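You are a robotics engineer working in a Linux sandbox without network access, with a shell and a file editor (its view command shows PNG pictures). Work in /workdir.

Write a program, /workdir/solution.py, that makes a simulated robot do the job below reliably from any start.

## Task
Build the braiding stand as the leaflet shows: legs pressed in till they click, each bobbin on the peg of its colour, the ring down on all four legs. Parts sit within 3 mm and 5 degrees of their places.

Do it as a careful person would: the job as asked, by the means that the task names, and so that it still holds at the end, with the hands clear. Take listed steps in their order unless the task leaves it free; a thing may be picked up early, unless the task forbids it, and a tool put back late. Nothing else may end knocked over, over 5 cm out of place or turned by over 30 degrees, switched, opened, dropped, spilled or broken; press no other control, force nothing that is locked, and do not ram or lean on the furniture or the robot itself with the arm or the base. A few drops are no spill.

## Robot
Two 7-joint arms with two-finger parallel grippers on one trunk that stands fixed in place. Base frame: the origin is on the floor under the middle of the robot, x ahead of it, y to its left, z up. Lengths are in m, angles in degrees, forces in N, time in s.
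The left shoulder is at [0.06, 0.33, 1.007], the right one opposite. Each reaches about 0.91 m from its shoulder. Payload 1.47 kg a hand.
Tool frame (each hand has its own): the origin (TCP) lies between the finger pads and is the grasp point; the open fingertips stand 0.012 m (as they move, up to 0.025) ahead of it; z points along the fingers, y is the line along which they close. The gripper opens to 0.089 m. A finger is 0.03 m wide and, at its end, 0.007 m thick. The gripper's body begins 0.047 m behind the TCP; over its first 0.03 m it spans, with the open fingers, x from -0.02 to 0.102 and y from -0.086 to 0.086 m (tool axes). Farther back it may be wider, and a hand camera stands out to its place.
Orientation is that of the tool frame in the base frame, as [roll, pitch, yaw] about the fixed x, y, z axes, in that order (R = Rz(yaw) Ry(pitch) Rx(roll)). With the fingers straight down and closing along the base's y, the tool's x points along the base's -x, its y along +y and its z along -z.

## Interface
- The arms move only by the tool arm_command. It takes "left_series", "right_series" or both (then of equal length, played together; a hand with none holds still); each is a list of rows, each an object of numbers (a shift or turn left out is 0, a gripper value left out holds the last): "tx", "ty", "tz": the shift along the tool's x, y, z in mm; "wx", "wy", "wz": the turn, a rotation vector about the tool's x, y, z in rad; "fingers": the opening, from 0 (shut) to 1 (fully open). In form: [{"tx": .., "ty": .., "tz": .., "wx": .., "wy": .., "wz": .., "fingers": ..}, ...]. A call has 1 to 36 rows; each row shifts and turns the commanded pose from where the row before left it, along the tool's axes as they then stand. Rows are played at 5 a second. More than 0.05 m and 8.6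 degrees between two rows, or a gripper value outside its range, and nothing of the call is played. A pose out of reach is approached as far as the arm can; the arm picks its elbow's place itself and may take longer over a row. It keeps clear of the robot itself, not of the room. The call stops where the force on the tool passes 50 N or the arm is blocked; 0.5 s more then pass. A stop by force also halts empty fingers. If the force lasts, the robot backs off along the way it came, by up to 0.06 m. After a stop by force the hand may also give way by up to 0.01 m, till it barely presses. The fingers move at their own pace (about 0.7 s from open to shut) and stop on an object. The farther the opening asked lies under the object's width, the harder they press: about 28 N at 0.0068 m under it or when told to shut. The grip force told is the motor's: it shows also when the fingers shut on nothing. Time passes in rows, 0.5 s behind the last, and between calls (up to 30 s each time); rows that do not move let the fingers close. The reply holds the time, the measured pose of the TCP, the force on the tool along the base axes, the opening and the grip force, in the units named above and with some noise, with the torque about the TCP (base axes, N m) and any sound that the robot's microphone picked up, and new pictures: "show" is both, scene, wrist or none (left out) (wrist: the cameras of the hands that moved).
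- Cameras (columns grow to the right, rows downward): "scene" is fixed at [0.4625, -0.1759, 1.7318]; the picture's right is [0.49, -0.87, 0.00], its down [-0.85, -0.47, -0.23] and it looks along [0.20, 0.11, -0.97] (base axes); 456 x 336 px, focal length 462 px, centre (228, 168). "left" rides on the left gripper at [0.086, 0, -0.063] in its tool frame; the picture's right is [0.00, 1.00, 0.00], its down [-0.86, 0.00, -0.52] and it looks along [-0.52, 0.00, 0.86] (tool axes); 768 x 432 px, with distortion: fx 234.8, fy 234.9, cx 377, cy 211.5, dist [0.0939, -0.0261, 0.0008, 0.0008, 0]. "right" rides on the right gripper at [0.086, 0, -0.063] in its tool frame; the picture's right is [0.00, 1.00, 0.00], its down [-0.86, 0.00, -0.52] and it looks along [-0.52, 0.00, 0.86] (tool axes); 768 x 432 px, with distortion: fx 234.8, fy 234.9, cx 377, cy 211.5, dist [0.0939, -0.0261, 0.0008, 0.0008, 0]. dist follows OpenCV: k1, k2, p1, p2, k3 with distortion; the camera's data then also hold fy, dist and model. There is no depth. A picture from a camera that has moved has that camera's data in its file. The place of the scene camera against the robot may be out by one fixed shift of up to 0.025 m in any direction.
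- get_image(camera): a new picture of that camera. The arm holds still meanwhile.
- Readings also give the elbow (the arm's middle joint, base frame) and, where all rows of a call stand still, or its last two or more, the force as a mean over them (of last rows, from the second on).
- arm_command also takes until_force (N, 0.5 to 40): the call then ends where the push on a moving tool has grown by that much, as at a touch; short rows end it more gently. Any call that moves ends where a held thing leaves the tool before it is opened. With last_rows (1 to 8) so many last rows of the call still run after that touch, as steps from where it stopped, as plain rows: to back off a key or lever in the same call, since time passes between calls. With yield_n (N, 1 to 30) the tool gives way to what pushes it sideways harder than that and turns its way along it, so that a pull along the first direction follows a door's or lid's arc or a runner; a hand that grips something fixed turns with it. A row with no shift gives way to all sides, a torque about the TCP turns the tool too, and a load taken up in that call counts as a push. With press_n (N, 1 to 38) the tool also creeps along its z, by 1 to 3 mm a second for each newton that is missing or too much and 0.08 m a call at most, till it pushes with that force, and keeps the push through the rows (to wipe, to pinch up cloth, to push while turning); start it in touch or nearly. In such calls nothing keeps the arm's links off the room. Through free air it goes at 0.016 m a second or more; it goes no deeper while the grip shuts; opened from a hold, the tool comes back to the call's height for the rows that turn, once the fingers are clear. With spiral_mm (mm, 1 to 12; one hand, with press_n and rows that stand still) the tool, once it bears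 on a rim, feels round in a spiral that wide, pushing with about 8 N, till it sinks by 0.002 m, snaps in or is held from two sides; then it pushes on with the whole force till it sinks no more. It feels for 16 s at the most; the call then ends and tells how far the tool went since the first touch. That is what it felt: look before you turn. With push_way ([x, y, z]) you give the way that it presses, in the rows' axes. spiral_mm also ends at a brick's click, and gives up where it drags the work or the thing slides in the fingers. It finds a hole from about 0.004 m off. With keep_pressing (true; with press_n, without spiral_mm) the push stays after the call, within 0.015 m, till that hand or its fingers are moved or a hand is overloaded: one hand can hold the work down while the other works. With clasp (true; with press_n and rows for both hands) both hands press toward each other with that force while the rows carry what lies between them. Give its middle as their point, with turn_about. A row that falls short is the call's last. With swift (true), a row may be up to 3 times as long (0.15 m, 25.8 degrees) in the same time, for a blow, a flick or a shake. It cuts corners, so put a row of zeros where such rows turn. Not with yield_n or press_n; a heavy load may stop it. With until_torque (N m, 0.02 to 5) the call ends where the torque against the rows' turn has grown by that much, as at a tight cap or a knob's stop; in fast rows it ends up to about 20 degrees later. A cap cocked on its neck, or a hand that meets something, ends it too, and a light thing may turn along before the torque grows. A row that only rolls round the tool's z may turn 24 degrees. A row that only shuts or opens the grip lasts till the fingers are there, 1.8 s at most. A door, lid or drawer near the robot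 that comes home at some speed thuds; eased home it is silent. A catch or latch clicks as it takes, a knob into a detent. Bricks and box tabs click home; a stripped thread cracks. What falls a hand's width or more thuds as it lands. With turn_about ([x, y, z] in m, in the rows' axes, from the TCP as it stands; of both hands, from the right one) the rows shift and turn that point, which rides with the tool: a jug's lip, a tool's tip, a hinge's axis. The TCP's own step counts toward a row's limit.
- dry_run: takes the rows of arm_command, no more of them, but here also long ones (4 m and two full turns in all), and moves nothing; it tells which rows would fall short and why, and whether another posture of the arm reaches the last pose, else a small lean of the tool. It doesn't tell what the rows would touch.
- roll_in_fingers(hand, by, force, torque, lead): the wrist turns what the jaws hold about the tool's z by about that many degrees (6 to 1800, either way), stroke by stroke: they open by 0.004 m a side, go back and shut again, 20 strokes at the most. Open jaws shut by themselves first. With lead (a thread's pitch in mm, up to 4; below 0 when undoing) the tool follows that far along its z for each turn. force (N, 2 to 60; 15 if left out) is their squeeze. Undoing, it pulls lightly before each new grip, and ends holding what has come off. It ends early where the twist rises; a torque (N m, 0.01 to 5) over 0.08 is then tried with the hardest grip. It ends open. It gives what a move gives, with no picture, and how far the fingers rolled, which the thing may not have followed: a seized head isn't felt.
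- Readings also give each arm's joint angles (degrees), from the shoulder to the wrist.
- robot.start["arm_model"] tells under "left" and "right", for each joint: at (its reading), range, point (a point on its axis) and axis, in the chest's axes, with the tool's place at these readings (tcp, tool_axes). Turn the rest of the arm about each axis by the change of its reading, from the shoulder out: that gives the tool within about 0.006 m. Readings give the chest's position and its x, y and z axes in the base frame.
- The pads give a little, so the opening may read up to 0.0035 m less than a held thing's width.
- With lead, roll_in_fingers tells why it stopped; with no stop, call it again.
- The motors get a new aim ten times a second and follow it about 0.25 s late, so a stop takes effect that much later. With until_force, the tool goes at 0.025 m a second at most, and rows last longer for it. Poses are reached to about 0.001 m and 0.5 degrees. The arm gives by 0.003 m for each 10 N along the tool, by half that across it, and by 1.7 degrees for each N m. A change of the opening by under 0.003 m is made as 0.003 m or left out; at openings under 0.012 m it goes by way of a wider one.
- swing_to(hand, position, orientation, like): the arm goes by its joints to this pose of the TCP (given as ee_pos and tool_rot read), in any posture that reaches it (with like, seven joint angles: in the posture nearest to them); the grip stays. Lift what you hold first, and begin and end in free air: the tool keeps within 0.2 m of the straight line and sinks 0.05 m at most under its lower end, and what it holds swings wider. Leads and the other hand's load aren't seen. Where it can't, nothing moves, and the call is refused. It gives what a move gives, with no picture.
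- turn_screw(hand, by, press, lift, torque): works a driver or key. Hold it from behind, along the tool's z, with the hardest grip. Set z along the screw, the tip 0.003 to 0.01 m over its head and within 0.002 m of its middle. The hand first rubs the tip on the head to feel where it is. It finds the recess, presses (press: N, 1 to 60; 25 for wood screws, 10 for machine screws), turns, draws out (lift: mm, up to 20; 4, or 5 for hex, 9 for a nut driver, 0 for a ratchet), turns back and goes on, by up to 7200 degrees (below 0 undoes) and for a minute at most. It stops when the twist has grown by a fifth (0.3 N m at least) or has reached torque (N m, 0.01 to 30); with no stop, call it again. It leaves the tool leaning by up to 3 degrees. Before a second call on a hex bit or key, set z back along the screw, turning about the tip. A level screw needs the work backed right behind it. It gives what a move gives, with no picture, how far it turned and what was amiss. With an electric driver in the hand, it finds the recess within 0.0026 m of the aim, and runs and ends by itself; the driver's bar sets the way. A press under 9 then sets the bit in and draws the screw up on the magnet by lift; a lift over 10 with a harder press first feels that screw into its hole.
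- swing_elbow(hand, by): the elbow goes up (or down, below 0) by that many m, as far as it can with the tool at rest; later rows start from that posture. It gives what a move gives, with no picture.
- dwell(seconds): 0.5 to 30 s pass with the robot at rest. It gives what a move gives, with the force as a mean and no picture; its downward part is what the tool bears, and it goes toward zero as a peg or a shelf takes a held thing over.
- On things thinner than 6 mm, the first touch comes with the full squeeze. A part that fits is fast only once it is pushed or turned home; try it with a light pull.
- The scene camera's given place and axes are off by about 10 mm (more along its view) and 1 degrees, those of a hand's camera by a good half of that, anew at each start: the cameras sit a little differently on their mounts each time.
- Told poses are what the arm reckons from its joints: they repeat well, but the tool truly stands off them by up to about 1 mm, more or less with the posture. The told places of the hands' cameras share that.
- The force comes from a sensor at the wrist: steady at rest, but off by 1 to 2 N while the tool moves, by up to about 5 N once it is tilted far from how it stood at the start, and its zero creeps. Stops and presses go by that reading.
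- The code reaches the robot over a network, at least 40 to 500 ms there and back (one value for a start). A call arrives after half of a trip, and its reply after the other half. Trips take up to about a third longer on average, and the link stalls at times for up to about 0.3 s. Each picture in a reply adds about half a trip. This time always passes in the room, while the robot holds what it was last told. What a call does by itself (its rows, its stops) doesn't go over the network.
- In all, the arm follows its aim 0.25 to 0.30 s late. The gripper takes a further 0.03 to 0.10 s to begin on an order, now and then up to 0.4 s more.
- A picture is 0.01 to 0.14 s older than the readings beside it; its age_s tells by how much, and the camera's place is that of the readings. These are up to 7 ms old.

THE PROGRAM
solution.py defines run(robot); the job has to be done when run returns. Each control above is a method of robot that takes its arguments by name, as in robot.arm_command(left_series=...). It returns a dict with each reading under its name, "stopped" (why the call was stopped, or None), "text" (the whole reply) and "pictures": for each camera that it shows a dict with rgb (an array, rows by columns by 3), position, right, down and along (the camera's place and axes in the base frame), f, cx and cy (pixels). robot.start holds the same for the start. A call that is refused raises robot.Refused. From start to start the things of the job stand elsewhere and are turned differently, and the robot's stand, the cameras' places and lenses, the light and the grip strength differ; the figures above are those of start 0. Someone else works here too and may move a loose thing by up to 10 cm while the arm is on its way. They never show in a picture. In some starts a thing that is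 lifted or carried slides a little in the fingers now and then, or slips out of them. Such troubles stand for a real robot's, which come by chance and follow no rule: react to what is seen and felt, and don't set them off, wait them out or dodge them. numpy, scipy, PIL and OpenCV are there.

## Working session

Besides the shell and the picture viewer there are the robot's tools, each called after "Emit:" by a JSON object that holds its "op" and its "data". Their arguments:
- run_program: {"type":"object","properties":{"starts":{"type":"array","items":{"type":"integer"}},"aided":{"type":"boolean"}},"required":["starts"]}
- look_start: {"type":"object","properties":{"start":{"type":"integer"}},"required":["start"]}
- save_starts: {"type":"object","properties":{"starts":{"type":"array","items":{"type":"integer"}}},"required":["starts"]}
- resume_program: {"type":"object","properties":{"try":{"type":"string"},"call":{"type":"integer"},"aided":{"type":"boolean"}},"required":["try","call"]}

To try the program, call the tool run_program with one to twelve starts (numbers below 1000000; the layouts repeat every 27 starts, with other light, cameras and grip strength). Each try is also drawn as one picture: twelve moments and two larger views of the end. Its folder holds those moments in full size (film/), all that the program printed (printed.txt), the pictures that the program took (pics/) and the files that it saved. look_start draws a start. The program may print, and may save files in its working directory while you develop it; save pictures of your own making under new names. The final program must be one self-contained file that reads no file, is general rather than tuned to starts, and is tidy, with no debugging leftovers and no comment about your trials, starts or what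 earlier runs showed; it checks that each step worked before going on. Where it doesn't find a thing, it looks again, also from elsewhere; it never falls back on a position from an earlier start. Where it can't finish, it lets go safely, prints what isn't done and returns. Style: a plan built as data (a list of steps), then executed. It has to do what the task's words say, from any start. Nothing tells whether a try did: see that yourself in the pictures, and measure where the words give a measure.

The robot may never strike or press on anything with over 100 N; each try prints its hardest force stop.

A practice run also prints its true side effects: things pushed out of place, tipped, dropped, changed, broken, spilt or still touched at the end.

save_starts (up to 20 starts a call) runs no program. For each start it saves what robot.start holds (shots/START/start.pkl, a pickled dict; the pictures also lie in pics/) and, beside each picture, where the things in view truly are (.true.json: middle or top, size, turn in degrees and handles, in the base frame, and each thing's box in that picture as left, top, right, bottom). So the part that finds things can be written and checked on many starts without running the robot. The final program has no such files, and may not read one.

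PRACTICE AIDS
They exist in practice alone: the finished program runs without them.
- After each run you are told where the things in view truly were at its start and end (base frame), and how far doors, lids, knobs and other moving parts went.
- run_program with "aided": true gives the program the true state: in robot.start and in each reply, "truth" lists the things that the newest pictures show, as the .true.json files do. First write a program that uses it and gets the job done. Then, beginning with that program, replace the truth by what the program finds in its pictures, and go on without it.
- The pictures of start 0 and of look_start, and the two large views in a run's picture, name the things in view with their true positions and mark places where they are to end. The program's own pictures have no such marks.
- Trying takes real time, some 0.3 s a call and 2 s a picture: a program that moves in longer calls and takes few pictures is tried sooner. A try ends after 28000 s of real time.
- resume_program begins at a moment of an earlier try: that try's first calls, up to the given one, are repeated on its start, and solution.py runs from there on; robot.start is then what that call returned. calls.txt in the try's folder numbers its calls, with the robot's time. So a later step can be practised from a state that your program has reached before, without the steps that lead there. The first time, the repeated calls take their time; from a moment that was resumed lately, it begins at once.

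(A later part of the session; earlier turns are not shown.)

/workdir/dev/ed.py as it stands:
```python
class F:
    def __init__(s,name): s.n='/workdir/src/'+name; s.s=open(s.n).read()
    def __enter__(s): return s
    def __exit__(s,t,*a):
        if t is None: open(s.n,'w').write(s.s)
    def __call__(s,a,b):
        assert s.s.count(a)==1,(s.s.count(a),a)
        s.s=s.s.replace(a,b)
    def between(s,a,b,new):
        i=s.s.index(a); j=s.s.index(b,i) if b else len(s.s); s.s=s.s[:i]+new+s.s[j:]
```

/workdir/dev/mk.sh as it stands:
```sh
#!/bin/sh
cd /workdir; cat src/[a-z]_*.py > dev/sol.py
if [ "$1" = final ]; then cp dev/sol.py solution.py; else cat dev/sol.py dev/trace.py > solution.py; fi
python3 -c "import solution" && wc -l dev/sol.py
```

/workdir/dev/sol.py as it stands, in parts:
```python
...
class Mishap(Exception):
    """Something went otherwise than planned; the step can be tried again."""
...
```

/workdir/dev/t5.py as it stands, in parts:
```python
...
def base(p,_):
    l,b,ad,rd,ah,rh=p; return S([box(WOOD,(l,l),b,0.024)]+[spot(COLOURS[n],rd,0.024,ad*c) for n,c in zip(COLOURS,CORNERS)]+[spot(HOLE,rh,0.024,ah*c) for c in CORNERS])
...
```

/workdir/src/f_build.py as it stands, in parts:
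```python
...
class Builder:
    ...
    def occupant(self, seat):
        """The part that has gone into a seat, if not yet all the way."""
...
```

View /workdir/v/ends.png

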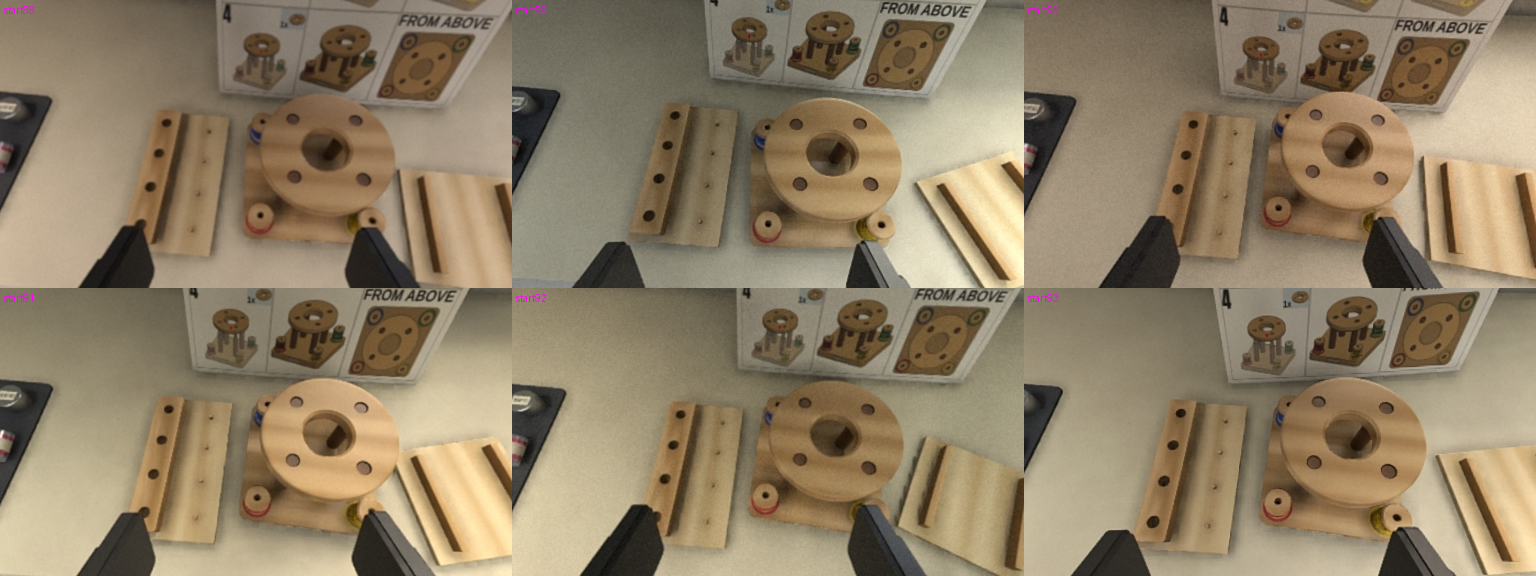

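Emit:
{"op": "run_program", "data": {"starts": [94,95,96,97,98,99,100]}}

```text
start 94: the program ran to its end; ended at 765 s after 405 calls; force stops 0; side effects: none; picture: runs/039_start94/film.png
truly, at the start (base frame, m): braiding stand base middle [0.663, -0.051, 0.763], turned -85.0 degrees; braiding bobbin middle [0.689, 0.136, 0.771], turned 10.0 degrees; braiding bobbin middle [0.507, 0.077, 0.76], turned 83.0 degrees; braiding bobbin middle [0.756, 0.087, 0.765], turned 99.0 degrees; braiding bobbin middle [0.631, 0.136, 0.771], turned -40.0 degrees; braiding ring middle [0.628, -0.304, 0.776], turned -68.0 degrees; stand leg middle [0.573, 0.206, 0.813], turned -90.0 degrees; stand leg middle [0.631, 0.206, 0.813], turned -90.0 degrees; stand leg middle [0.689, 0.206, 0.813], turned -90.0 degrees; stand leg middle [0.747, 0.206, 0.813], turned -90.0 degrees; ring rest middle [0.628, -0.304, 0.753], turned -68.0 degrees; leg board middle [0.66, 0.17, 0.755], turned -90.0 degrees; spool pack middle [0.572, 0.475, 0.759], turned -95.0 degrees
truly, at the end (base frame, m): braiding stand base middle [0.662, -0.05, 0.763], turned -85.0 degrees; braiding bobbin middle [0.582, 0.017, 0.784], turned -6.0 degrees; braiding bobbin middle [0.595, -0.131, 0.784], turned 67.0 degrees; braiding bobbin middle [0.742, -0.117, 0.784], turned 177.0 degrees; braiding bobbin middle [0.729, 0.03, 0.784], turned -89.0 degrees; braiding ring middle [0.662, -0.05, 0.858], turned -85.0 degrees; stand leg middle [0.704, -0.085, 0.807], turned -104.0 degrees; stand leg middle [0.697, -0.008, 0.807], turned -99.0 degrees; stand leg middle [0.627, -0.093, 0.807], turned -112.0 degrees; stand leg middle [0.62, -0.015, 0.807], turned -112.0 degrees; spool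 pack middle [0.572, 0.475, 0.759], turned -95.0 degrees; calculator middle [0.3, -0.53, 0.81], turned 174.0 degrees; ring rest middle [0.628, -0.304, 0.753], turned -68.0 degrees; spool pack middle [0.66, 0.475, 0.759], turned -84.0 degrees; spool pack middle [0.572, 0.569, 0.759], turned -86.0 degrees; rubber stamp middle [0.33, -0.65, 0.839], turned -172.0 degrees
put the green bobbin on its peg: the fingers were stopped on the way to the green bobbin.
put the green bobbin on its peg: the green bobbin lies otherwise than it seemed to.
put the green bobbin on its peg: the fingers were stopped on the way to the green bobbin.
The stand is built.

start 95: the program ran to its end; ended at 564 s after 338 calls; force stops 0; side effects: none; picture: runs/039_start95/film.png
truly, at the start (base frame, m): braiding stand base middle [0.677, -0.109, 0.763], turned -84.0 degrees; braiding bobbin middle [0.688, 0.089, 0.771], turned 12.0 degrees; braiding bobbin middle [0.508, -0.017, 0.76], turned -43.0 degrees; braiding bobbin middle [0.777, 0.073, 0.771], turned -15.0 degrees; braiding bobbin middle [0.63, 0.088, 0.771], turned -38.0 degrees; braiding ring middle [0.633, -0.356, 0.776], turned -100.0 degrees; stand leg middle [0.571, 0.156, 0.813], turned -88.0 degrees; stand leg middle [0.628, 0.157, 0.813], turned -88.0 degrees; stand leg middle [0.686, 0.159, 0.813], turned -88.0 degrees; stand leg middle [0.744, 0.161, 0.813], turned -88.0 degrees; leg board middle [0.659, 0.122, 0.755], turned -88.0 degrees; spool pack middle [0.572, 0.425, 0.759], turned -95.0 degrees; ring rest middle [0.633, -0.356, 0.753], turned -100.0 degrees
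truly, at the end (base frame, m): braiding stand base middle [0.677, -0.108, 0.763], turned -83.0 degrees; braiding bobbin middle [0.595, -0.043, 0.784], turned -7.0 degrees; braiding bobbin middle [0.612, -0.191, 0.784], turned -50.0 degrees; braiding bobbin middle [0.759, -0.174, 0.784], turned 26.0 degrees; braiding bobbin middle [0.743, -0.026, 0.784], turned -54.0 degrees; braiding ring middle [0.677, -0.108, 0.858], turned -83.0 degrees; stand leg middle [0.72, -0.143, 0.807], turned -124.0 degrees; stand leg middle [0.711, -0.065, 0.807], turned -105.0 degrees; stand leg middle [0.643, -0.152, 0.807], turned -108.0 degrees; stand leg middle [0.634, -0.074, 0.807], turned -112.0 degrees; spool pack middle [0.572, 0.425, 0.759], turned -95.0 degrees; ring rest middle [0.633, -0.356, 0.753], turned -100.0 degrees; spool pack middle [0.572, 0.519, 0.759], turned -86.0 degrees; spool pack middle [0.66, 0.425, 0.759], turned -84.0 degrees; calculator middle [0.3, -0.58, 0.81], turned 174.0 degrees; mat middle [0.66, 0.472, 0.742], turned -90.0 degrees
The stand is built.

start 96: the program ran to its end; ended at 581 s after 340 calls; force stops 0; side effects: none; picture: runs/039_start96/film.png
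truly, at the start (base frame, m): braiding stand base middle [0.66, -0.05, 0.763], turned -90.0 degrees; braiding bobbin middle [0.689, 0.136, 0.771], turned 10.0 degrees; braiding bobbin middle [0.81, 0.176, 0.76], turned 99.0 degrees; braiding bobbin middle [0.766, 0.08, 0.764], turned 88.0 degrees; braiding bobbin middle [0.631, 0.136, 0.771], turned -40.0 degrees; braiding ring middle [0.652, -0.257, 0.776], turned -89.0 degrees; stand leg middle [0.573, 0.206, 0.813], turned -90.0 degrees; stand leg middle [0.631, 0.206, 0.813], turned -90.0 degrees; stand leg middle [0.689, 0.206, 0.813], turned -90.0 degrees; stand leg middle [0.747, 0.206, 0.813], turned -90.0 degrees; spool pack middle [0.572, 0.475, 0.759], turned -95.0 degrees; spool pack middle [0.66, 0.475, 0.759], turned -84.0 degrees; spool pack middle [0.572, 0.569, 0.759], turned -86.0 degrees; leg board middle [0.66, 0.17, 0.755], turned -90.0 degrees; mat middle [0.66, 0.522, 0.742], turned -90.0 degrees; spool pack middle [0.66, 0.569, 0.759], turned -92.0 degrees
truly, at the end (base frame, m): braiding stand base middle [0.66, -0.05, 0.763], turned -90.0 degrees; braiding bobbin middle [0.587, 0.024, 0.784], turned 0.0 degrees; braiding bobbin middle [0.586, -0.124, 0.784], turned 130.0 degrees; braiding bobbin middle [0.734, -0.124, 0.784], turned 172.0 degrees; braiding bobbin middle [0.734, 0.024, 0.784], turned -86.0 degrees; braiding ring middle [0.66, -0.05, 0.858], turned -90.0 degrees; stand leg middle [0.699, -0.089, 0.807], turned -101.0 degrees; stand leg middle [0.699, -0.011, 0.807], turned -104.0 degrees; stand leg middle [0.621, -0.089, 0.807], turned -113.0 degrees; stand leg middle [0.621, -0.011, 0.807], turned -103.0 degrees; spool pack middle [0.572, 0.475, 0.759], turned -95.0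 degrees; calculator middle [0.3, -0.53, 0.81], turned 174.0 degrees; spool pack middle [0.66, 0.475, 0.759], turned -84.0 degrees; ring rest middle [0.652, -0.257, 0.753], turned -89.0 degrees; spool pack middle [0.572, 0.569, 0.759], turned -86.0 degrees; rubber stamp middle [0.33, -0.65, 0.839], turned -172.0 degrees
put the green bobbin on its peg: the green bobbin lies otherwise than it seemed to.
The stand is built.

start 97: the program ran to its end; ended at 604 s after 334 calls; force stops 0; side effects: none; picture: runs/039_start97/film.png
truly, at the start (base frame, m): braiding stand base middle [0.667, -0.154, 0.763], turned -92.0 degrees; braiding bobbin middle [0.689, 0.036, 0.771], turned 10.0 degrees; braiding bobbin middle [0.521, 0.162, 0.76], turned -129.0 degrees; braiding bobbin middle [0.741, -0.02, 0.764], turned 175.0 degrees; braiding bobbin middle [0.631, 0.036, 0.771], turned -40.0 degrees; braiding ring middle [0.682, -0.375, 0.776], turned -85.0 degrees; stand leg middle [0.573, 0.106, 0.813], turned -90.0 degrees; stand leg middle [0.631, 0.106, 0.813], turned -90.0 degrees; stand leg middle [0.689, 0.106, 0.813], turned -90.0 degrees; stand leg middle [0.747, 0.106, 0.813], turned -90.0 degrees; ring rest middle [0.682, -0.375, 0.753], turned -85.0 degrees; spool pack middle [0.572, 0.375, 0.759], turned -95.0 degrees; leg board middle [0.66, 0.07, 0.755], turned -90.0 degrees; spool pack middle [0.66, 0.375, 0.759], turned -84.0 degrees; spool pack middle [0.572, 0.469, 0.759], turned -86.0 degrees; mat middle [0.66, 0.422, 0.742], turned -90.0 degrees
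truly, at the end (base frame, m): braiding stand base middle [0.666, -0.154, 0.763], turned -92.0 degrees; braiding bobbin middle [0.595, -0.077, 0.784], turned 10.0 degrees; braiding bobbin middle [0.589, -0.225, 0.784], turned 159.0 degrees; braiding bobbin middle [0.736, -0.23, 0.784], turned -83.0 degrees; braiding bobbin middle [0.743, -0.083, 0.784], turned -79.0 degrees; braiding ring middle [0.665, -0.154, 0.858], turned -92.0 degrees; stand leg middle [0.703, -0.194, 0.807], turned -119.0 degrees; stand leg middle [0.706, -0.116, 0.807], turned -115.0 degrees; stand leg middle [0.625, -0.191, 0.807], turned -116.0 degrees; stand leg middle [0.628, -0.113, 0.807], turned -117.0 degrees; spool pack middle [0.572, 0.375, 0.759], turned -95.0 degrees; spool pack middle [0.572, 0.469, 0.759], turned -86.0 degrees; spool pack middle [0.66, 0.375, 0.759], turned -84.0 degrees; spool pack middle [0.66, 0.469, 0.759], turned -92.0 degrees; mat middle [0.66, 0.422, 0.742], turned -90.0 degrees; ring rest middle [0.682, -0.375, 0.753], turned -85.0 degrees
The stand is built.

start 98: the program ran to its end; ended at 663 s after 330 calls; force stops 0; side effects: none; picture: runs/039_start98/film.png
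truly, at the start (base frame, m): braiding stand base middle [0.655, -0.187, 0.763], turned -91.0 degrees; braiding bobbin middle [0.689, -0.014, 0.771], turned 10.0 degrees; braiding bobbin middle [0.73, 0.142, 0.76], turned 129.0 degrees; braiding bobbin middle [0.759, -0.065, 0.765], turned 175.0 degrees; braiding bobbin middle [0.631, -0.014, 0.771], turned -40.0 degrees; braiding ring middle [0.682, -0.421, 0.776], turned -107.0 degrees; stand leg middle [0.573, 0.056, 0.813], turned -90.0 degrees; stand leg middle [0.631, 0.056, 0.813], turned -90.0 degrees; stand leg middle [0.689, 0.056, 0.813], turned -90.0 degrees; stand leg middle [0.747, 0.056, 0.813], turned -90.0 degrees; spool pack middle [0.572, 0.325, 0.759], turned -95.0 degrees; spool pack middle [0.66, 0.325, 0.759], turned -84.0 degrees; spool pack middle [0.572, 0.419, 0.759], turned -86.0 degrees; leg board middle [0.66, 0.02, 0.755], turned -90.0 degrees; mat middle [0.66, 0.372, 0.742], turned -90.0 degrees; spool pack middle [0.66, 0.419, 0.759], turned -92.0 degrees
truly, at the end (base frame, m): braiding stand base middle [0.655, -0.187, 0.763], turned -91.0 degrees; braiding bobbin middle [0.583, -0.112, 0.784], turned 2.0 degrees; braiding bobbin middle [0.579, -0.259, 0.784], turned 122.0 degrees; braiding bobbin middle [0.727, -0.263, 0.784], turned 67.0 degrees; braiding bobbin middle [0.731, -0.115, 0.784], turned -70.0 degrees; braiding ring middle [0.655, -0.188, 0.858], turned -91.0 degrees; stand leg middle [0.693, -0.227, 0.807], turned -106.0 degrees; stand leg middle [0.695, -0.149, 0.807], turned -98.0 degrees; stand leg middle [0.617, -0.147, 0.807], turned -94.0 degrees; stand leg middle [0.615, -0.225, 0.807], turned -129.0 degrees; spool pack middle [0.572, 0.325, 0.759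], turned -95.0 degrees; spool pack middle [0.572, 0.419, 0.759], turned -86.0 degrees; spool pack middle [0.66, 0.325, 0.759], turned -84.0 degrees; spool pack middle [0.66, 0.419, 0.759], turned -92.0 degrees; mat middle [0.66, 0.372, 0.742], turned -90.0 degrees; ring rest middle [0.682, -0.421, 0.753], turned -107.0 degrees
The stand is built.

start 99: the program ran to its end; ended at 562 s after 341 calls; force stops 0; side effects: none; picture: runs/039_start99/film.png
truly, at the start (base frame, m): braiding stand base middle [0.67, -0.15, 0.763], turned -89.0 degrees; braiding bobbin middle [0.689, 0.036, 0.771], turned 10.0 degrees; braiding bobbin middle [0.524, -0.159, 0.76], turned -170.0 degrees; braiding bobbin middle [0.747, 0.036, 0.771], turned 60.0 degrees; braiding bobbin middle [0.631, 0.036, 0.771], turned -40.0 degrees; braiding ring middle [0.621, -0.42, 0.776], turned -70.0 degrees; stand leg middle [0.573, 0.106, 0.813], turned -90.0 degrees; stand leg middle [0.631, 0.106, 0.813], turned -90.0 degrees; stand leg middle [0.689, 0.106, 0.813], turned -90.0 degrees; stand leg middle [0.747, 0.106, 0.813], turned -90.0 degrees; spool pack middle [0.572, 0.375, 0.759], turned -95.0 degrees; leg board middle [0.66, 0.07, 0.755], turned -90.0 degrees; ring rest middle [0.621, -0.42, 0.753], turned -70.0 degrees; spool pack middle [0.66, 0.375, 0.759], turned -84.0 degrees
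truly, at the end (base frame, m): braiding stand base middle [0.67, -0.15, 0.763], turned -89.0 degrees; braiding bobbin middle [0.595, -0.077, 0.784], turned 0.0 degrees; braiding bobbin middle [0.598, -0.225, 0.784], turned -160.0 degrees; braiding bobbin middle [0.746, -0.223, 0.784], turned 92.0 degrees; braiding bobbin middle [0.743, -0.075, 0.784], turned -73.0 degrees; braiding ring middle [0.67, -0.15, 0.858], turned -89.0 degrees; stand leg middle [0.71, -0.188, 0.807], turned -137.0 degrees; stand leg middle [0.709, -0.11, 0.807], turned -116.0 degrees; stand leg middle [0.631, -0.112, 0.807], turned -114.0 degrees; stand leg middle [0.632, -0.19, 0.807], turned -116.0 degrees; spool pack middle [0.572, 0.375, 0.759], turned -95.0 degrees; spool pack middle [0.572, 0.469, 0.759], turned -86.0 degrees; ring rest middle [0.621, -0.42, 0.753], turned -70.0 degrees; spool pack middle [0.66, 0.375, 0.759], turned -84.0 degrees; spool pack middle [0.66, 0.469, 0.759], turned -92.0 degrees; mat middle [0.66, 0.422, 0.742], turned -90.0 degrees
press in the leg by the yellow peg: the leg has shifted in the fingers.
The stand is built.

start 100: the program ran to its end; ended at 588 s after 332 calls; force stops 0; side effects: none; picture: runs/039_start100/film.png
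truly, at the start (base frame, m): braiding stand base middle [0.718, -0.056, 0.763], turned -92.0 degrees; braiding bobbin middle [0.739, 0.136, 0.771], turned 10.0 degrees; braiding bobbin middle [0.747, 0.3, 0.76], turned 40.0 degrees; braiding bobbin middle [0.797, 0.136, 0.771], turned 60.0 degrees; braiding bobbin middle [0.681, 0.136, 0.771], turned -40.0 degrees; braiding ring middle [0.696, -0.284, 0.776], turned -86.0 degrees; stand leg middle [0.623, 0.206, 0.813], turned -90.0 degrees; stand leg middle [0.681, 0.206, 0.813], turned -90.0 degrees; stand leg middle [0.739, 0.206, 0.813], turned -90.0 degrees; stand leg middle [0.797, 0.206, 0.813], turned -90.0 degrees; ring rest middle [0.696, -0.284, 0.753], turned -86.0 degrees
truly, at the end (base frame, m): braiding stand base middle [0.718, -0.056, 0.763], turned -92.0 degrees; braiding bobbin middle [0.647, 0.022, 0.784], turned -1.0 degrees; braiding bobbin middle [0.641, -0.126, 0.784], turned 52.0 degrees; braiding bobbin middle [0.789, -0.133, 0.784], turned 77.0 degrees; braiding bobbin middle [0.795, 0.015, 0.784], turned -81.0 degrees; braiding ring middle [0.718, -0.056, 0.858], turned -92.0 degrees; stand leg middle [0.755, -0.097, 0.807], turned -104.0 degrees; stand leg middle [0.758, -0.019, 0.807], turned -104.0 degrees; stand leg middle [0.677, -0.093, 0.807], turned -106.0 degrees; stand leg middle [0.68, -0.015, 0.807], turned -101.0 degrees; calculator middle [0.35, -0.53, 0.81], turned 174.0 degrees; spool pack middle [0.622, 0.475, 0.759], turned -95.0 degrees; rubber stamp middle [0.38, -0.65, 0.839], turned -172.0 degrees; ring rest middle [0.696, -0.284, 0.753], turned -86.0 degrees; spool pack middle [0.622, 0.569, 0.759], turned -86.0 degrees; spool pack middle [0.71, 0.475,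 0.759], turned -84.0 degrees
The stand is built.
```

Emit:
{"op": "run_program", "data": {"starts": [101,102,103,104,105,106,107]}}

```text
start 101: the program ran to its end; ended at 567 s after 332 calls; force stops 0; side effects: none; picture: runs/040_start101/film.png
truly, at the start (base frame, m): braiding stand base middle [0.688, -0.099, 0.763], turned -91.0 degrees; braiding bobbin middle [0.689, 0.086, 0.771], turned 10.0 degrees; braiding bobbin middle [0.784, 0.228, 0.76], turned -178.0 degrees; braiding bobbin middle [0.743, 0.108, 0.771], turned -172.0 degrees; braiding bobbin middle [0.631, 0.086, 0.771], turned -40.0 degrees; braiding ring middle [0.632, -0.363, 0.776], turned -102.0 degrees; stand leg middle [0.573, 0.156, 0.813], turned -90.0 degrees; stand leg middle [0.631, 0.156, 0.813], turned -90.0 degrees; stand leg middle [0.689, 0.156, 0.813], turned -90.0 degrees; stand leg middle [0.747, 0.156, 0.813], turned -90.0 degrees; leg board middle [0.66, 0.12, 0.755], turned -90.0 degrees; spool pack middle [0.572, 0.425, 0.759], turned -95.0 degrees; ring rest middle [0.632, -0.363, 0.753], turned -102.0 degrees; spool pack middle [0.66, 0.425, 0.759], turned -84.0 degrees; spool pack middle [0.572, 0.519, 0.759], turned -86.0 degrees
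truly, at the end (base frame, m): braiding stand base middle [0.688, -0.099, 0.763], turned -91.0 degrees; braiding bobbin middle [0.615, -0.024, 0.784], turned -4.0 degrees; braiding bobbin middle [0.613, -0.171, 0.784], turned -153.0 degrees; braiding bobbin middle [0.761, -0.174, 0.784], turned -162.0 degrees; braiding bobbin middle [0.763, -0.026, 0.784], turned -67.0 degrees; braiding ring middle [0.688, -0.099, 0.858], turned -91.0 degrees; stand leg middle [0.726, -0.138, 0.807], turned -125.0 degrees; stand leg middle [0.727, -0.06, 0.807], turned -111.0 degrees; stand leg middle [0.648, -0.137, 0.807], turned -109.0 degrees; stand leg middle [0.649, -0.059, 0.807], turned -115.0 degrees; spool pack middle [0.572, 0.425, 0.759], turned -95.0 degrees; ring rest middle [0.632, -0.363, 0.753], turned -102.0 degrees; spool pack middle [0.572, 0.519, 0.759], turned -86.0 degrees; spool pack middle [0.66, 0.425, 0.759], turned -84.0 degrees; calculator middle [0.3, -0.58, 0.81], turned 174.0 degrees; mat middle [0.66, 0.472, 0.742], turned -90.0 degrees
The stand is built.

start 102: the program ran to its end; ended at 772 s after 394 calls; force stops 0; side effects: none; picture: runs/040_start102/film.png
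truly, at the start (base frame, m): braiding stand base middle [0.65, -0.151, 0.763], turned -90.0 degrees; braiding bobbin middle [0.689, 0.036, 0.771], turned 10.0 degrees; braiding bobbin middle [0.542, 0.182, 0.76], turned 124.0 degrees; braiding bobbin middle [0.767, -0.027, 0.758], turned 177.0 degrees; braiding bobbin middle [0.631, 0.036, 0.771], turned -40.0 degrees; braiding ring middle [0.67, -0.362, 0.776], turned -89.0 degrees; stand leg middle [0.573, 0.106, 0.813], turned -90.0 degrees; stand leg middle [0.631, 0.106, 0.813], turned -90.0 degrees; stand leg middle [0.689, 0.106, 0.813], turned -90.0 degrees; stand leg middle [0.747, 0.106, 0.813], turned -90.0 degrees; spool pack middle [0.572, 0.375, 0.759], turned -95.0 degrees; spool pack middle [0.66, 0.375, 0.759], turned -84.0 degrees; spool pack middle [0.572, 0.469, 0.759], turned -86.0 degrees; leg board middle [0.66, 0.07, 0.755], turned -90.0 degrees; ring rest middle [0.67, -0.362, 0.753], turned -89.0 degrees; mat middle [0.66, 0.422, 0.742], turned -90.0 degrees
truly, at the end (base frame, m): braiding stand base middle [0.65, -0.151, 0.763], turned -91.0 degrees; braiding bobbin middle [0.577, -0.075, 0.784], turned -4.0 degrees; braiding bobbin middle [0.576, -0.224, 0.784], turned 94.0 degrees; braiding bobbin middle [0.724, -0.226, 0.784], turned 127.0 degrees; braiding bobbin middle [0.725, -0.078, 0.784], turned -76.0 degrees; braiding ring middle [0.65, -0.151, 0.858], turned -91.0 degrees; stand leg middle [0.689, -0.19, 0.807], turned -123.0 degrees; stand leg middle [0.689, -0.112, 0.807], turned -113.0 degrees; stand leg middle [0.611, -0.189, 0.807], turned -118.0 degrees; stand leg middle [0.611, -0.111, 0.807], turned -109.0 degrees; spool pack middle [0.572, 0.375, 0.759],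 turned -95.0 degrees; spool pack middle [0.572, 0.469, 0.759], turned -86.0 degrees; spool pack middle [0.66, 0.375, 0.759], turned -84.0 degrees; ring rest middle [0.67, -0.362, 0.753], turned -89.0 degrees; spool pack middle [0.66, 0.469, 0.759], turned -92.0 degrees; mat middle [0.66, 0.422, 0.742], turned -90.0 degrees
The stand is built.

start 103: the program ran to its end; ended at 692 s after 380 calls; force stops 0; side effects: none; picture: runs/040_start103/film.png
truly, at the start (base frame, m): braiding stand base middle [0.664, -0.11, 0.763], turned -98.0 degrees; braiding bobbin middle [0.689, 0.086, 0.771], turned 10.0 degrees; braiding bobbin middle [0.553, 0.003, 0.758], turned 1.0 degrees; braiding bobbin middle [0.75, 0.053, 0.771], turned 88.0 degrees; braiding bobbin middle [0.631, 0.086, 0.771], turned -40.0 degrees; braiding ring middle [0.629, -0.358, 0.776], turned -68.0 degrees; stand leg middle [0.573, 0.156, 0.813], turned -90.0 degrees; stand leg middle [0.631, 0.156, 0.813], turned -90.0 degrees; stand leg middle [0.689, 0.156, 0.813], turned -90.0 degrees; stand leg middle [0.747, 0.156, 0.813], turned -90.0 degrees; leg board middle [0.66, 0.12, 0.755], turned -90.0 degrees; spool pack middle [0.572, 0.425, 0.759], turned -95.0 degrees; spool pack middle [0.66, 0.425, 0.759], turned -84.0 degrees; ring rest middle [0.629, -0.358, 0.753], turned -68.0 degrees; spool pack middle [0.572, 0.519, 0.759], turned -86.0 degrees; mat middle [0.66, 0.472, 0.742], turned -90.0 degrees
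truly, at the end (base frame, m): braiding stand base middle [0.665, -0.11, 0.763], turned -98.0 degrees; braiding bobbin middle [0.602, -0.027, 0.784], turned -14.0 degrees; braiding bobbin middle [0.582, -0.173, 0.784], turned 96.0 degrees; braiding bobbin middle [0.728, -0.193, 0.784], turned 94.0 degrees; braiding bobbin middle [0.748, -0.046, 0.784], turned -66.0 degrees; braiding ring middle [0.665, -0.11, 0.858], turned -98.0 degrees; stand leg middle [0.708, -0.076, 0.807], turned -111.0 degrees; stand leg middle [0.698, -0.154, 0.807], turned -126.0 degrees; stand leg middle [0.621, -0.143, 0.807], turned -116.0 degrees; stand leg middle [0.631, -0.066, 0.807], turned -111.0 degrees; spool pack middle [0.572, 0.425, 0.759], turned -95.0 degrees; ring rest middle [0.629, -0.358, 0.753], turned -68.0 degrees; spool pack middle [0.572, 0.519, 0.759], turned -86.0 degrees; spool pack middle [0.66, 0.425, 0.759], turned -84.0 degrees; calculator middle [0.3, -0.58, 0.81], turned 174.0 degrees; mat middle [0.66, 0.472, 0.742], turned -90.0 degrees
put the yellow bobbin on its peg: the yellow bobbin is not where it was.
The stand is built.

start 104: the program ran to its end; ended at 819 s after 416 calls; force stops 0; side effects: none; picture: runs/040_start104/film.png
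truly, at the start (base frame, m): braiding stand base middle [0.66, -0.1, 0.763], turned -90.0 degrees; braiding bobbin middle [0.689, 0.086, 0.771], turned 10.0 degrees; braiding bobbin middle [0.514, 0.179, 0.76], turned -172.0 degrees; braiding bobbin middle [0.746, 0.033, 0.765], turned 80.0 degrees; braiding bobbin middle [0.631, 0.086, 0.771], turned -40.0 degrees; braiding ring middle [0.64, -0.345, 0.776], turned -93.0 degrees; stand leg middle [0.573, 0.156, 0.813], turned -90.0 degrees; stand leg middle [0.631, 0.156, 0.813], turned -90.0 degrees; stand leg middle [0.689, 0.156, 0.813], turned -90.0 degrees; stand leg middle [0.747, 0.156, 0.813], turned -90.0 degrees; leg board middle [0.66, 0.12, 0.755], turned -90.0 degrees; spool pack middle [0.572, 0.425, 0.759], turned -95.0 degrees; ring rest middle [0.64, -0.345, 0.753], turned -93.0 degrees; spool pack middle [0.66, 0.425, 0.759], turned -84.0 degrees; spool pack middle [0.572, 0.519, 0.759], turned -86.0 degrees
truly, at the end (base frame, m): braiding stand base middle [0.676, -0.081, 0.763], turned -87.0 degrees; braiding bobbin middle [0.599, -0.011, 0.784], turned -5.0 degrees; braiding bobbin middle [0.606, -0.159, 0.784], turned 179.0 degrees; braiding bobbin middle [0.754, -0.151, 0.784], turned 175.0 degrees; braiding bobbin middle [0.747, -0.003, 0.784], turned -70.0 degrees; braiding ring middle [0.676, -0.081, 0.858], turned -87.0 degrees; stand leg middle [0.713, -0.04, 0.807], turned -108.0 degrees; stand leg middle [0.717, -0.118, 0.807], turned -118.0 degrees; stand leg middle [0.639, -0.122, 0.807], turned -119.0 degrees; stand leg middle [0.635, -0.044, 0.807], turned -115.0 degrees; spool pack middle [0.572, 0.425, 0.759], turned -95.0 degrees; spool pack middle [0.572, 0.519,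 0.759], turned -86.0 degrees; ring rest middle [0.64, -0.345, 0.753], turned -93.0 degrees; spool pack middle [0.66, 0.425, 0.759], turned -84.0 degrees; calculator middle [0.3, -0.58, 0.81], turned 174.0 degrees; mat middle [0.66, 0.472, 0.742], turned -90.0 degrees
press in the leg by the yellow peg: matmul: Input operand 0 does not have enough dimensions (has 0, gufunc core with signature (n?,k),(k,m?)->(n?,m?) requires 1).
put the green bobbin on its peg: the green bobbin is not where it was.
put the green bobbin on its peg: the fingers were stopped on the way to the green bobbin.
put the green bobbin on its peg: the green bobbin lies otherwise than it seemed to.
put the green bobbin on its peg: the green bobbin lies otherwise than it seemed to.
put the green bobbin on its peg: there is no way to bring the green bobbin to its place.
The stand is built.

start 105: the program ran to its end; ended at 585 s after 333 calls; force stops 0; side effects: none; picture: runs/040_start105/film.png
truly, at the start (base frame, m): braiding stand base middle [0.655, -0.205, 0.763], turned -100.0 degrees; braiding bobbin middle [0.689, -0.014, 0.771], turned 10.0 degrees; braiding bobbin middle [0.579, 0.154, 0.76], turned -97.0 degrees; braiding bobbin middle [0.747, -0.014, 0.771], turned 60.0 degrees; braiding bobbin middle [0.631, -0.014, 0.771], turned -40.0 degrees; braiding ring middle [0.637, -0.459, 0.776], turned -92.0 degrees; stand leg middle [0.573, 0.056, 0.813], turned -90.0 degrees; stand leg middle [0.631, 0.056, 0.813], turned -90.0 degrees; stand leg middle [0.689, 0.056, 0.813], turned -90.0 degrees; stand leg middle [0.747, 0.056, 0.813], turned -90.0 degrees; spool pack middle [0.572, 0.325, 0.759], turned -95.0 degrees; spool pack middle [0.66, 0.325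, 0.759], turned -84.0 degrees; spool pack middle [0.572, 0.419, 0.759], turned -86.0 degrees; mat middle [0.66, 0.372, 0.742], turned -90.0 degrees; leg board middle [0.66, 0.02, 0.755], turned -90.0 degrees; spool pack middle [0.66, 0.419, 0.759], turned -92.0 degrees
truly, at the end (base frame, m): braiding stand base middle [0.655, -0.206, 0.763], turned -100.0 degrees; braiding bobbin middle [0.596, -0.12, 0.784], turned 2.0 degrees; braiding bobbin middle [0.57, -0.266, 0.784], turned -142.0 degrees; braiding bobbin middle [0.716, -0.291, 0.784], turned 81.0 degrees; braiding bobbin middle [0.742, -0.145, 0.784], turned -65.0 degrees; braiding ring middle [0.655, -0.206, 0.858], turned -100.0 degrees; stand leg middle [0.687, -0.251, 0.807], turned -114.0 degrees; stand leg middle [0.624, -0.16, 0.807], turned -100.0 degrees; stand leg middle [0.701, -0.174, 0.807], turned -61.0 degrees; stand leg middle [0.61, -0.237, 0.807], turned -114.0 degrees; spool pack middle [0.572, 0.325, 0.759], turned -95.0 degrees; spool pack middle [0.572, 0.419, 0.759], turned -86.0 degrees; spool pack middle [0.66, 0.325, 0.759], turned -84.0 degrees; spool pack middle [0.66, 0.419, 0.759], turned -92.0 degrees; ring rest middle [0.637, -0.459, 0.753], turned -92.0 degrees; mat middle [0.66, 0.372, 0.742], turned -90.0 degrees
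The stand is built.

start 106: the program ran to its end; ended at 581 s after 324 calls; force stops 0; side effects: none; picture: runs/040_start106/film.png
truly, at the start (base frame, m): braiding stand base middle [0.696, -0.05, 0.763], turned -80.0 degrees; braiding bobbin middle [0.689, 0.136, 0.771], turned 10.0 degrees; braiding bobbin middle [0.525, -0.025, 0.76], turned -92.0 degrees; braiding bobbin middle [0.747, 0.136, 0.771], turned 60.0 degrees; braiding bobbin middle [0.631, 0.136, 0.771], turned -40.0 degrees; braiding ring middle [0.646, -0.308, 0.776], turned -96.0 degrees; stand leg middle [0.573, 0.206, 0.813], turned -90.0 degrees; stand leg middle [0.631, 0.206, 0.813], turned -90.0 degrees; stand leg middle [0.689, 0.206, 0.813], turned -90.0 degrees; stand leg middle [0.747, 0.206, 0.813], turned -90.0 degrees; leg board middle [0.66, 0.17, 0.755], turned -90.0 degrees; spool pack middle [0.572, 0.475, 0.759], turned -95.0 degrees; spool pack middle [0.66, 0.475, 0.759], turned -84.0 degrees; ring rest middle [0.646, -0.308, 0.753], turned -96.0 degrees; spool pack middle [0.572, 0.569, 0.759], turned -86.0 degrees; mat middle [0.66, 0.522, 0.742], turned -90.0 degrees
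truly, at the end (base frame, m): braiding stand base middle [0.695, -0.049, 0.763], turned -80.0 degrees; braiding bobbin middle [0.609, 0.011, 0.784], turned -9.0 degrees; braiding bobbin middle [0.635, -0.135, 0.784], turned -90.0 degrees; braiding bobbin middle [0.781, -0.109, 0.784], turned 99.0 degrees; braiding bobbin middle [0.755, 0.037, 0.784], turned -68.0 degrees; braiding ring middle [0.695, -0.049, 0.858], turned -80.0 degrees; stand leg middle [0.74, -0.081, 0.807], turned -107.0 degrees; stand leg middle [0.726, -0.004, 0.807], turned -97.0 degrees; stand leg middle [0.664, -0.095, 0.807], turned -110.0 degrees; stand leg middle [0.65, -0.018, 0.807], turned -105.0 degrees; spool pack middle [0.572, 0.475, 0.759], turned -95.0 degrees; calculator middle [0.3, -0.53, 0.81], turned 174.0 degrees; ring rest middle [0.646, -0.308, 0.753], turned -96.0 degrees; spool pack middle [0.66, 0.475, 0.759], turned -84.0 degrees; spool pack middle [0.572, 0.569, 0.759], turned -86.0 degrees; rubber stamp middle [0.33, -0.65, 0.839], turned -172.0 degrees
The stand is built.

start 107: the program ran to its end; ended at 558 s after 327 calls; force stops 0; side effects: none; picture: runs/040_start107/film.png
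truly, at the start (base frame, m): braiding stand base middle [0.663, -0.09, 0.763], turned -94.0 degrees; braiding bobbin middle [0.689, 0.086, 0.771], turned 10.0 degrees; braiding bobbin middle [0.52, -0.143, 0.76], turned 88.0 degrees; braiding bobbin middle [0.747, 0.086, 0.771], turned 60.0 degrees; braiding bobbin middle [0.631, 0.086, 0.771], turned -40.0 degrees; braiding ring middle [0.671, -0.314, 0.776], turned -96.0 degrees; stand leg middle [0.573, 0.156, 0.813], turned -90.0 degrees; stand leg middle [0.631, 0.156, 0.813], turned -90.0 degrees; stand leg middle [0.689, 0.156, 0.813], turned -90.0 degrees; stand leg middle [0.747, 0.156, 0.813], turned -90.0 degrees; ring rest middle [0.671, -0.314, 0.753], turned -96.0 degrees; leg board middle [0.66, 0.12, 0.755], turned -90.0 degrees; spool pack middle [0.572, 0.425, 0.759], turned -95.0 degrees; calculator middle [0.3, -0.58, 0.81], turned 174.0 degrees
truly, at the end (base frame, m): braiding stand base middle [0.663, -0.09, 0.763], turned -94.0 degrees; braiding bobbin middle [0.595, -0.011, 0.784], turned -7.0 degrees; braiding bobbin middle [0.584, -0.158, 0.784], turned 91.0 degrees; braiding bobbin middle [0.731, -0.169, 0.784], turned 94.0 degrees; braiding bobbin middle [0.743, -0.022, 0.784], turned -80.0 degrees; braiding ring middle [0.663, -0.09, 0.858], turned -94.0 degrees; stand leg middle [0.705, -0.054, 0.807], turned -104.0 degrees; stand leg middle [0.699, -0.132, 0.807], turned -123.0 degrees; stand leg middle [0.621, -0.126, 0.807], turned -114.0 degrees; stand leg middle [0.627, -0.048, 0.807], turned -104.0 degrees; spool pack middle [0.572, 0.425, 0.759], turned -95.0 degrees; spool pack middle [0.572, 0.519, 0.759], turned -86.0 degrees; spool pack middle [0.66, 0.425, 0.759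], turned -84.0 degrees; ring rest middle [0.671, -0.314, 0.753], turned -96.0 degrees; calculator middle [0.3, -0.58, 0.81], turned 174.0 degrees; mat middle [0.66, 0.472, 0.742], turned -90.0 degrees
The stand is built.
```

```bash
cd /workdir; cat dev/rp.py; ls runs/040_start104/pics | grep png | sort -n | tr '\n' ' ' | sed 's/.png//g; s/_left/L/g; s/_right/R/g'
```

```text
"""replay the survey of a run without trace"""
from data import *
import cv2,json,time
def pics(run):
    F=sorted([f for f in glob.glob(f'/workdir/runs/{run}/pics/*.png') if not os.path.basename(f).startswith('000_')],key=lambda f:int(os.path.basename(f).split('_')[0]))
    out=[]
    for f in F:
        p=json.load(open(f[:-3]+'json')); p['file']=f; p['hand']='left' if 'left' in os.path.basename(f) else 'right'; out.append(p)
    return out
def mkview(p,cams,k,opening=0.0887):
    p=dict(p); p['rgb']=cv2.imread(p['file'])[:,:,::-1].copy()
    return View(p,cams[p['hand']],toolpose(p),opening,k)
def survey(run):
    P=pics(run); cams={h:Camera(np.eye(4)) for h in HANDS}
    V=[mkview(p,cams,k) for k,p in enumerate(P[:10])][2:]
    r=Room(); ev=[Evidence(v,[]) for v in V]
    r.base.pose=search(r.base.shape,ev,r.table); ok=r.calibrate(V); r.views=V
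    r.leaflet.pose=search_leaflet(V,r.base.pose[:3,3])
    return r,V,cams,P,ok
000L 000R 000_scene 005L 007R 012R 017R 022R 027R 033L 038L 043L 048L 053L 057L 064L 070L 086L 092L 095L 103L 108L 122L 130L 134L 138L 145L 150L 166L 172L 175L 182L 186L 197L 203L 206L 212L 216L 219L 225L 229L 234L 237L 241L 247L 252L 257L 260L 266L 271L 277L 284R 287R 294R 298R 301R 308R 314L 317L 324L 329L 335L 341L 344L 350L 356L 359L 367L 372L 376L 382L 387L 393L 399L 404L 410R 414R 419R 422R 428R 433R 442R 447R 454R 459L 464L 
```

View /workdir/runs/040_start104/film.png

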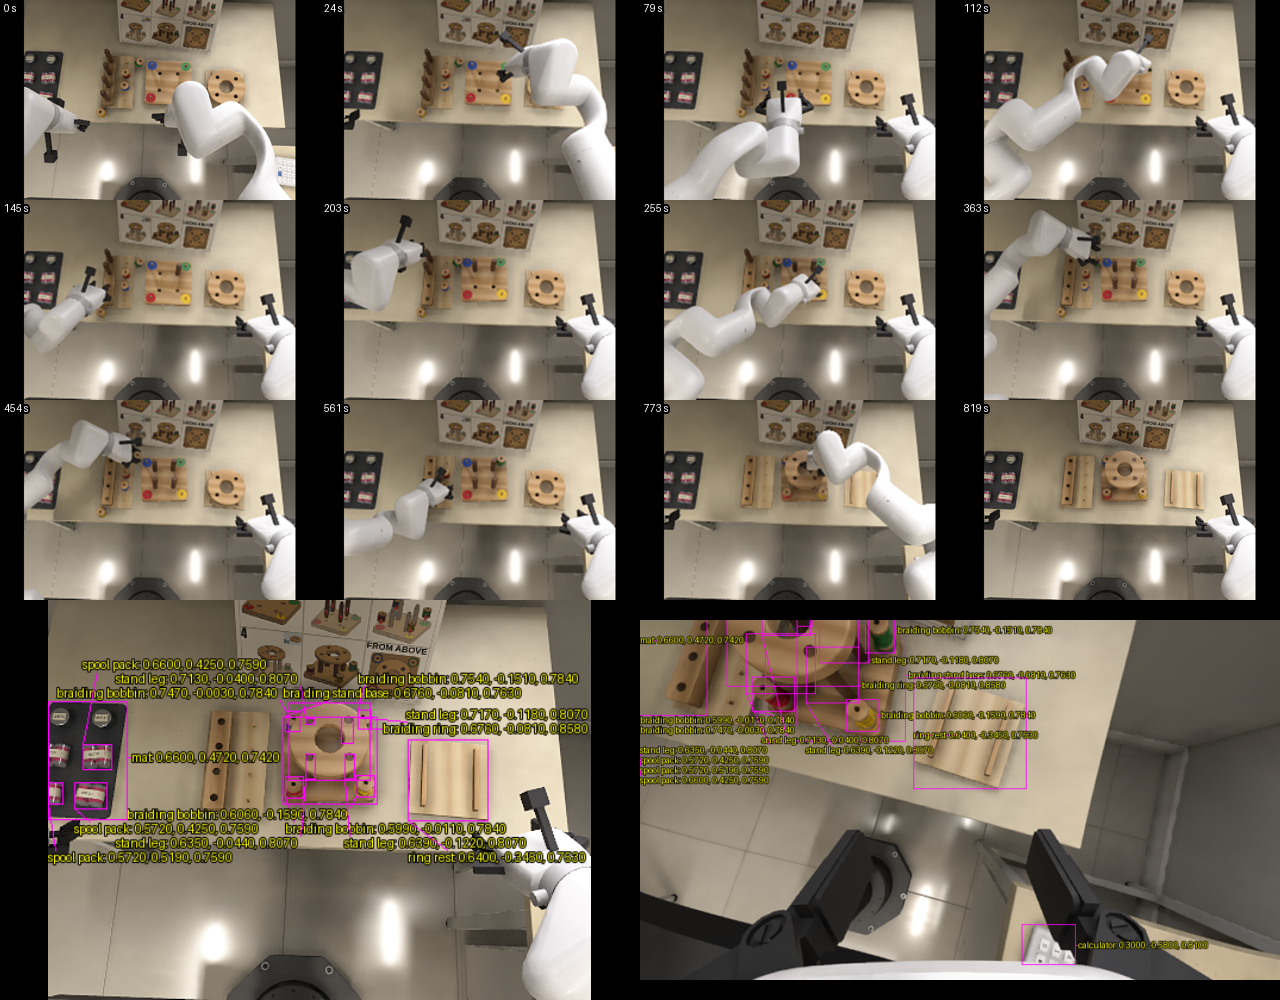

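```bash
cd /workdir/dev; python3 - <<'E'
from ed import F
with F('f_build.py') as f:
    f("""[thing], opening)
        if self.occupant(seat):
""","""[thing], opening)
        if self.room.base.pose is None:
            raise Mishap('the base is not where it was')
        if self.occupant(seat):
""")
E
./mk.sh
```

```text
1972 dev/sol.py
```

Emit:
{"op": "run_program", "data": {"starts": [104,94], "aided": true}}

```text
start 104: the program ran to its end; ended at 640 s after 331 calls; force stops 0; side effects: none; picture: runs/041_start104/film.png
truly, at the start (base frame, m): braiding stand base middle [0.66, -0.1, 0.763], turned -90.0 degrees; braiding bobbin middle [0.689, 0.086, 0.771], turned 10.0 degrees; braiding bobbin middle [0.514, 0.179, 0.76], turned -172.0 degrees; braiding bobbin middle [0.746, 0.033, 0.765], turned 80.0 degrees; braiding bobbin middle [0.631, 0.086, 0.771], turned -40.0 degrees; braiding ring middle [0.64, -0.345, 0.776], turned -93.0 degrees; stand leg middle [0.573, 0.156, 0.813], turned -90.0 degrees; stand leg middle [0.631, 0.156, 0.813], turned -90.0 degrees; stand leg middle [0.689, 0.156, 0.813], turned -90.0 degrees; stand leg middle [0.747, 0.156, 0.813], turned -90.0 degrees; leg board middle [0.66, 0.12, 0.755], turned -90.0 degrees; spool pack middle [0.572, 0.425, 0.759], turned -95.0 degrees; ring rest middle [0.64, -0.345, 0.753], turned -93.0 degrees; spool pack middle [0.66, 0.425, 0.759], turned -84.0 degrees; spool pack middle [0.572, 0.519, 0.759], turned -86.0 degrees
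truly, at the end (base frame, m): braiding stand base middle [0.66, -0.1, 0.763], turned -90.0 degrees; braiding bobbin middle [0.586, -0.026, 0.784], turned -13.0 degrees; braiding bobbin middle [0.586, -0.175, 0.784], turned 175.0 degrees; braiding bobbin middle [0.734, -0.174, 0.784], turned -172.0 degrees; braiding bobbin middle [0.734, -0.027, 0.784], turned -70.0 degrees; braiding ring middle [0.66, -0.1, 0.858], turned -90.0 degrees; stand leg middle [0.699, -0.061, 0.807], turned -112.0 degrees; stand leg middle [0.699, -0.139, 0.807], turned -130.0 degrees; stand leg middle [0.621, -0.139, 0.807], turned -123.0 degrees; stand leg middle [0.621, -0.061, 0.807], turned -104.0 degrees; spool pack middle [0.572, 0.425, 0.759], turned -95.0 degrees; spool pack middle [0.572, 0.519, 0.759], turned -86.0 degrees; ring rest middle [0.64, -0.345, 0.753], turned -93.0 degrees; spool pack middle [0.66, 0.425, 0.759], turned -84.0 degrees; calculator middle [0.3, -0.58, 0.81], turned 174.0 degrees; mat middle [0.66, 0.472, 0.742], turned -90.0 degrees
The stand is built.

start 94: the program ran to its end; ended at 722 s after 383 calls; force stops 0; side effects: none; picture: runs/041_start94/film.png
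truly, at the start (base frame, m): braiding stand base middle [0.663, -0.051, 0.763], turned -85.0 degrees; braiding bobbin middle [0.689, 0.136, 0.771], turned 10.0 degrees; braiding bobbin middle [0.507, 0.077, 0.76], turned 83.0 degrees; braiding bobbin middle [0.756, 0.087, 0.765], turned 99.0 degrees; braiding bobbin middle [0.631, 0.136, 0.771], turned -40.0 degrees; braiding ring middle [0.628, -0.304, 0.776], turned -68.0 degrees; stand leg middle [0.573, 0.206, 0.813], turned -90.0 degrees; stand leg middle [0.631, 0.206, 0.813], turned -90.0 degrees; stand leg middle [0.689, 0.206, 0.813], turned -90.0 degrees; stand leg middle [0.747, 0.206, 0.813], turned -90.0 degrees; ring rest middle [0.628, -0.304, 0.753], turned -68.0 degrees; leg board middle [0.66, 0.17, 0.755], turned -90.0 degrees; spool pack middle [0.572, 0.475, 0.759], turned -95.0 degrees
truly, at the end (base frame, m): braiding stand base middle [0.662, -0.05, 0.763], turned -85.0 degrees; braiding bobbin middle [0.582, 0.018, 0.784], turned -8.0 degrees; braiding bobbin middle [0.595, -0.13, 0.784], turned 65.0 degrees; braiding bobbin middle [0.742, -0.116, 0.784], turned 172.0 degrees; braiding bobbin middle [0.729, 0.031, 0.784], turned -86.0 degrees; braiding ring middle [0.662, -0.05, 0.858], turned -85.0 degrees; stand leg middle [0.704, -0.085, 0.807], turned -106.0 degrees; stand leg middle [0.697, -0.007, 0.807], turned -97.0 degrees; stand leg middle [0.627, -0.092, 0.807], turned -108.0 degrees; stand leg middle [0.62, -0.014, 0.807], turned -101.0 degrees; spool pack middle [0.572, 0.475, 0.759], turned -95.0 degrees; calculator middle [0.3, -0.53, 0.81], turned 174.0 degrees; ring rest middle [0.628, -0.304, 0.753], turned -68.0 degrees; spool pack middle [0.66, 0.475, 0.759],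 turned -84.0 degrees; spool pack middle [0.572, 0.569, 0.759], turned -86.0 degrees; rubber stamp middle [0.33, -0.65, 0.839], turned -172.0 degrees
put the green bobbin on its peg: the fingers have missed the green bobbin.
The stand is built.
```

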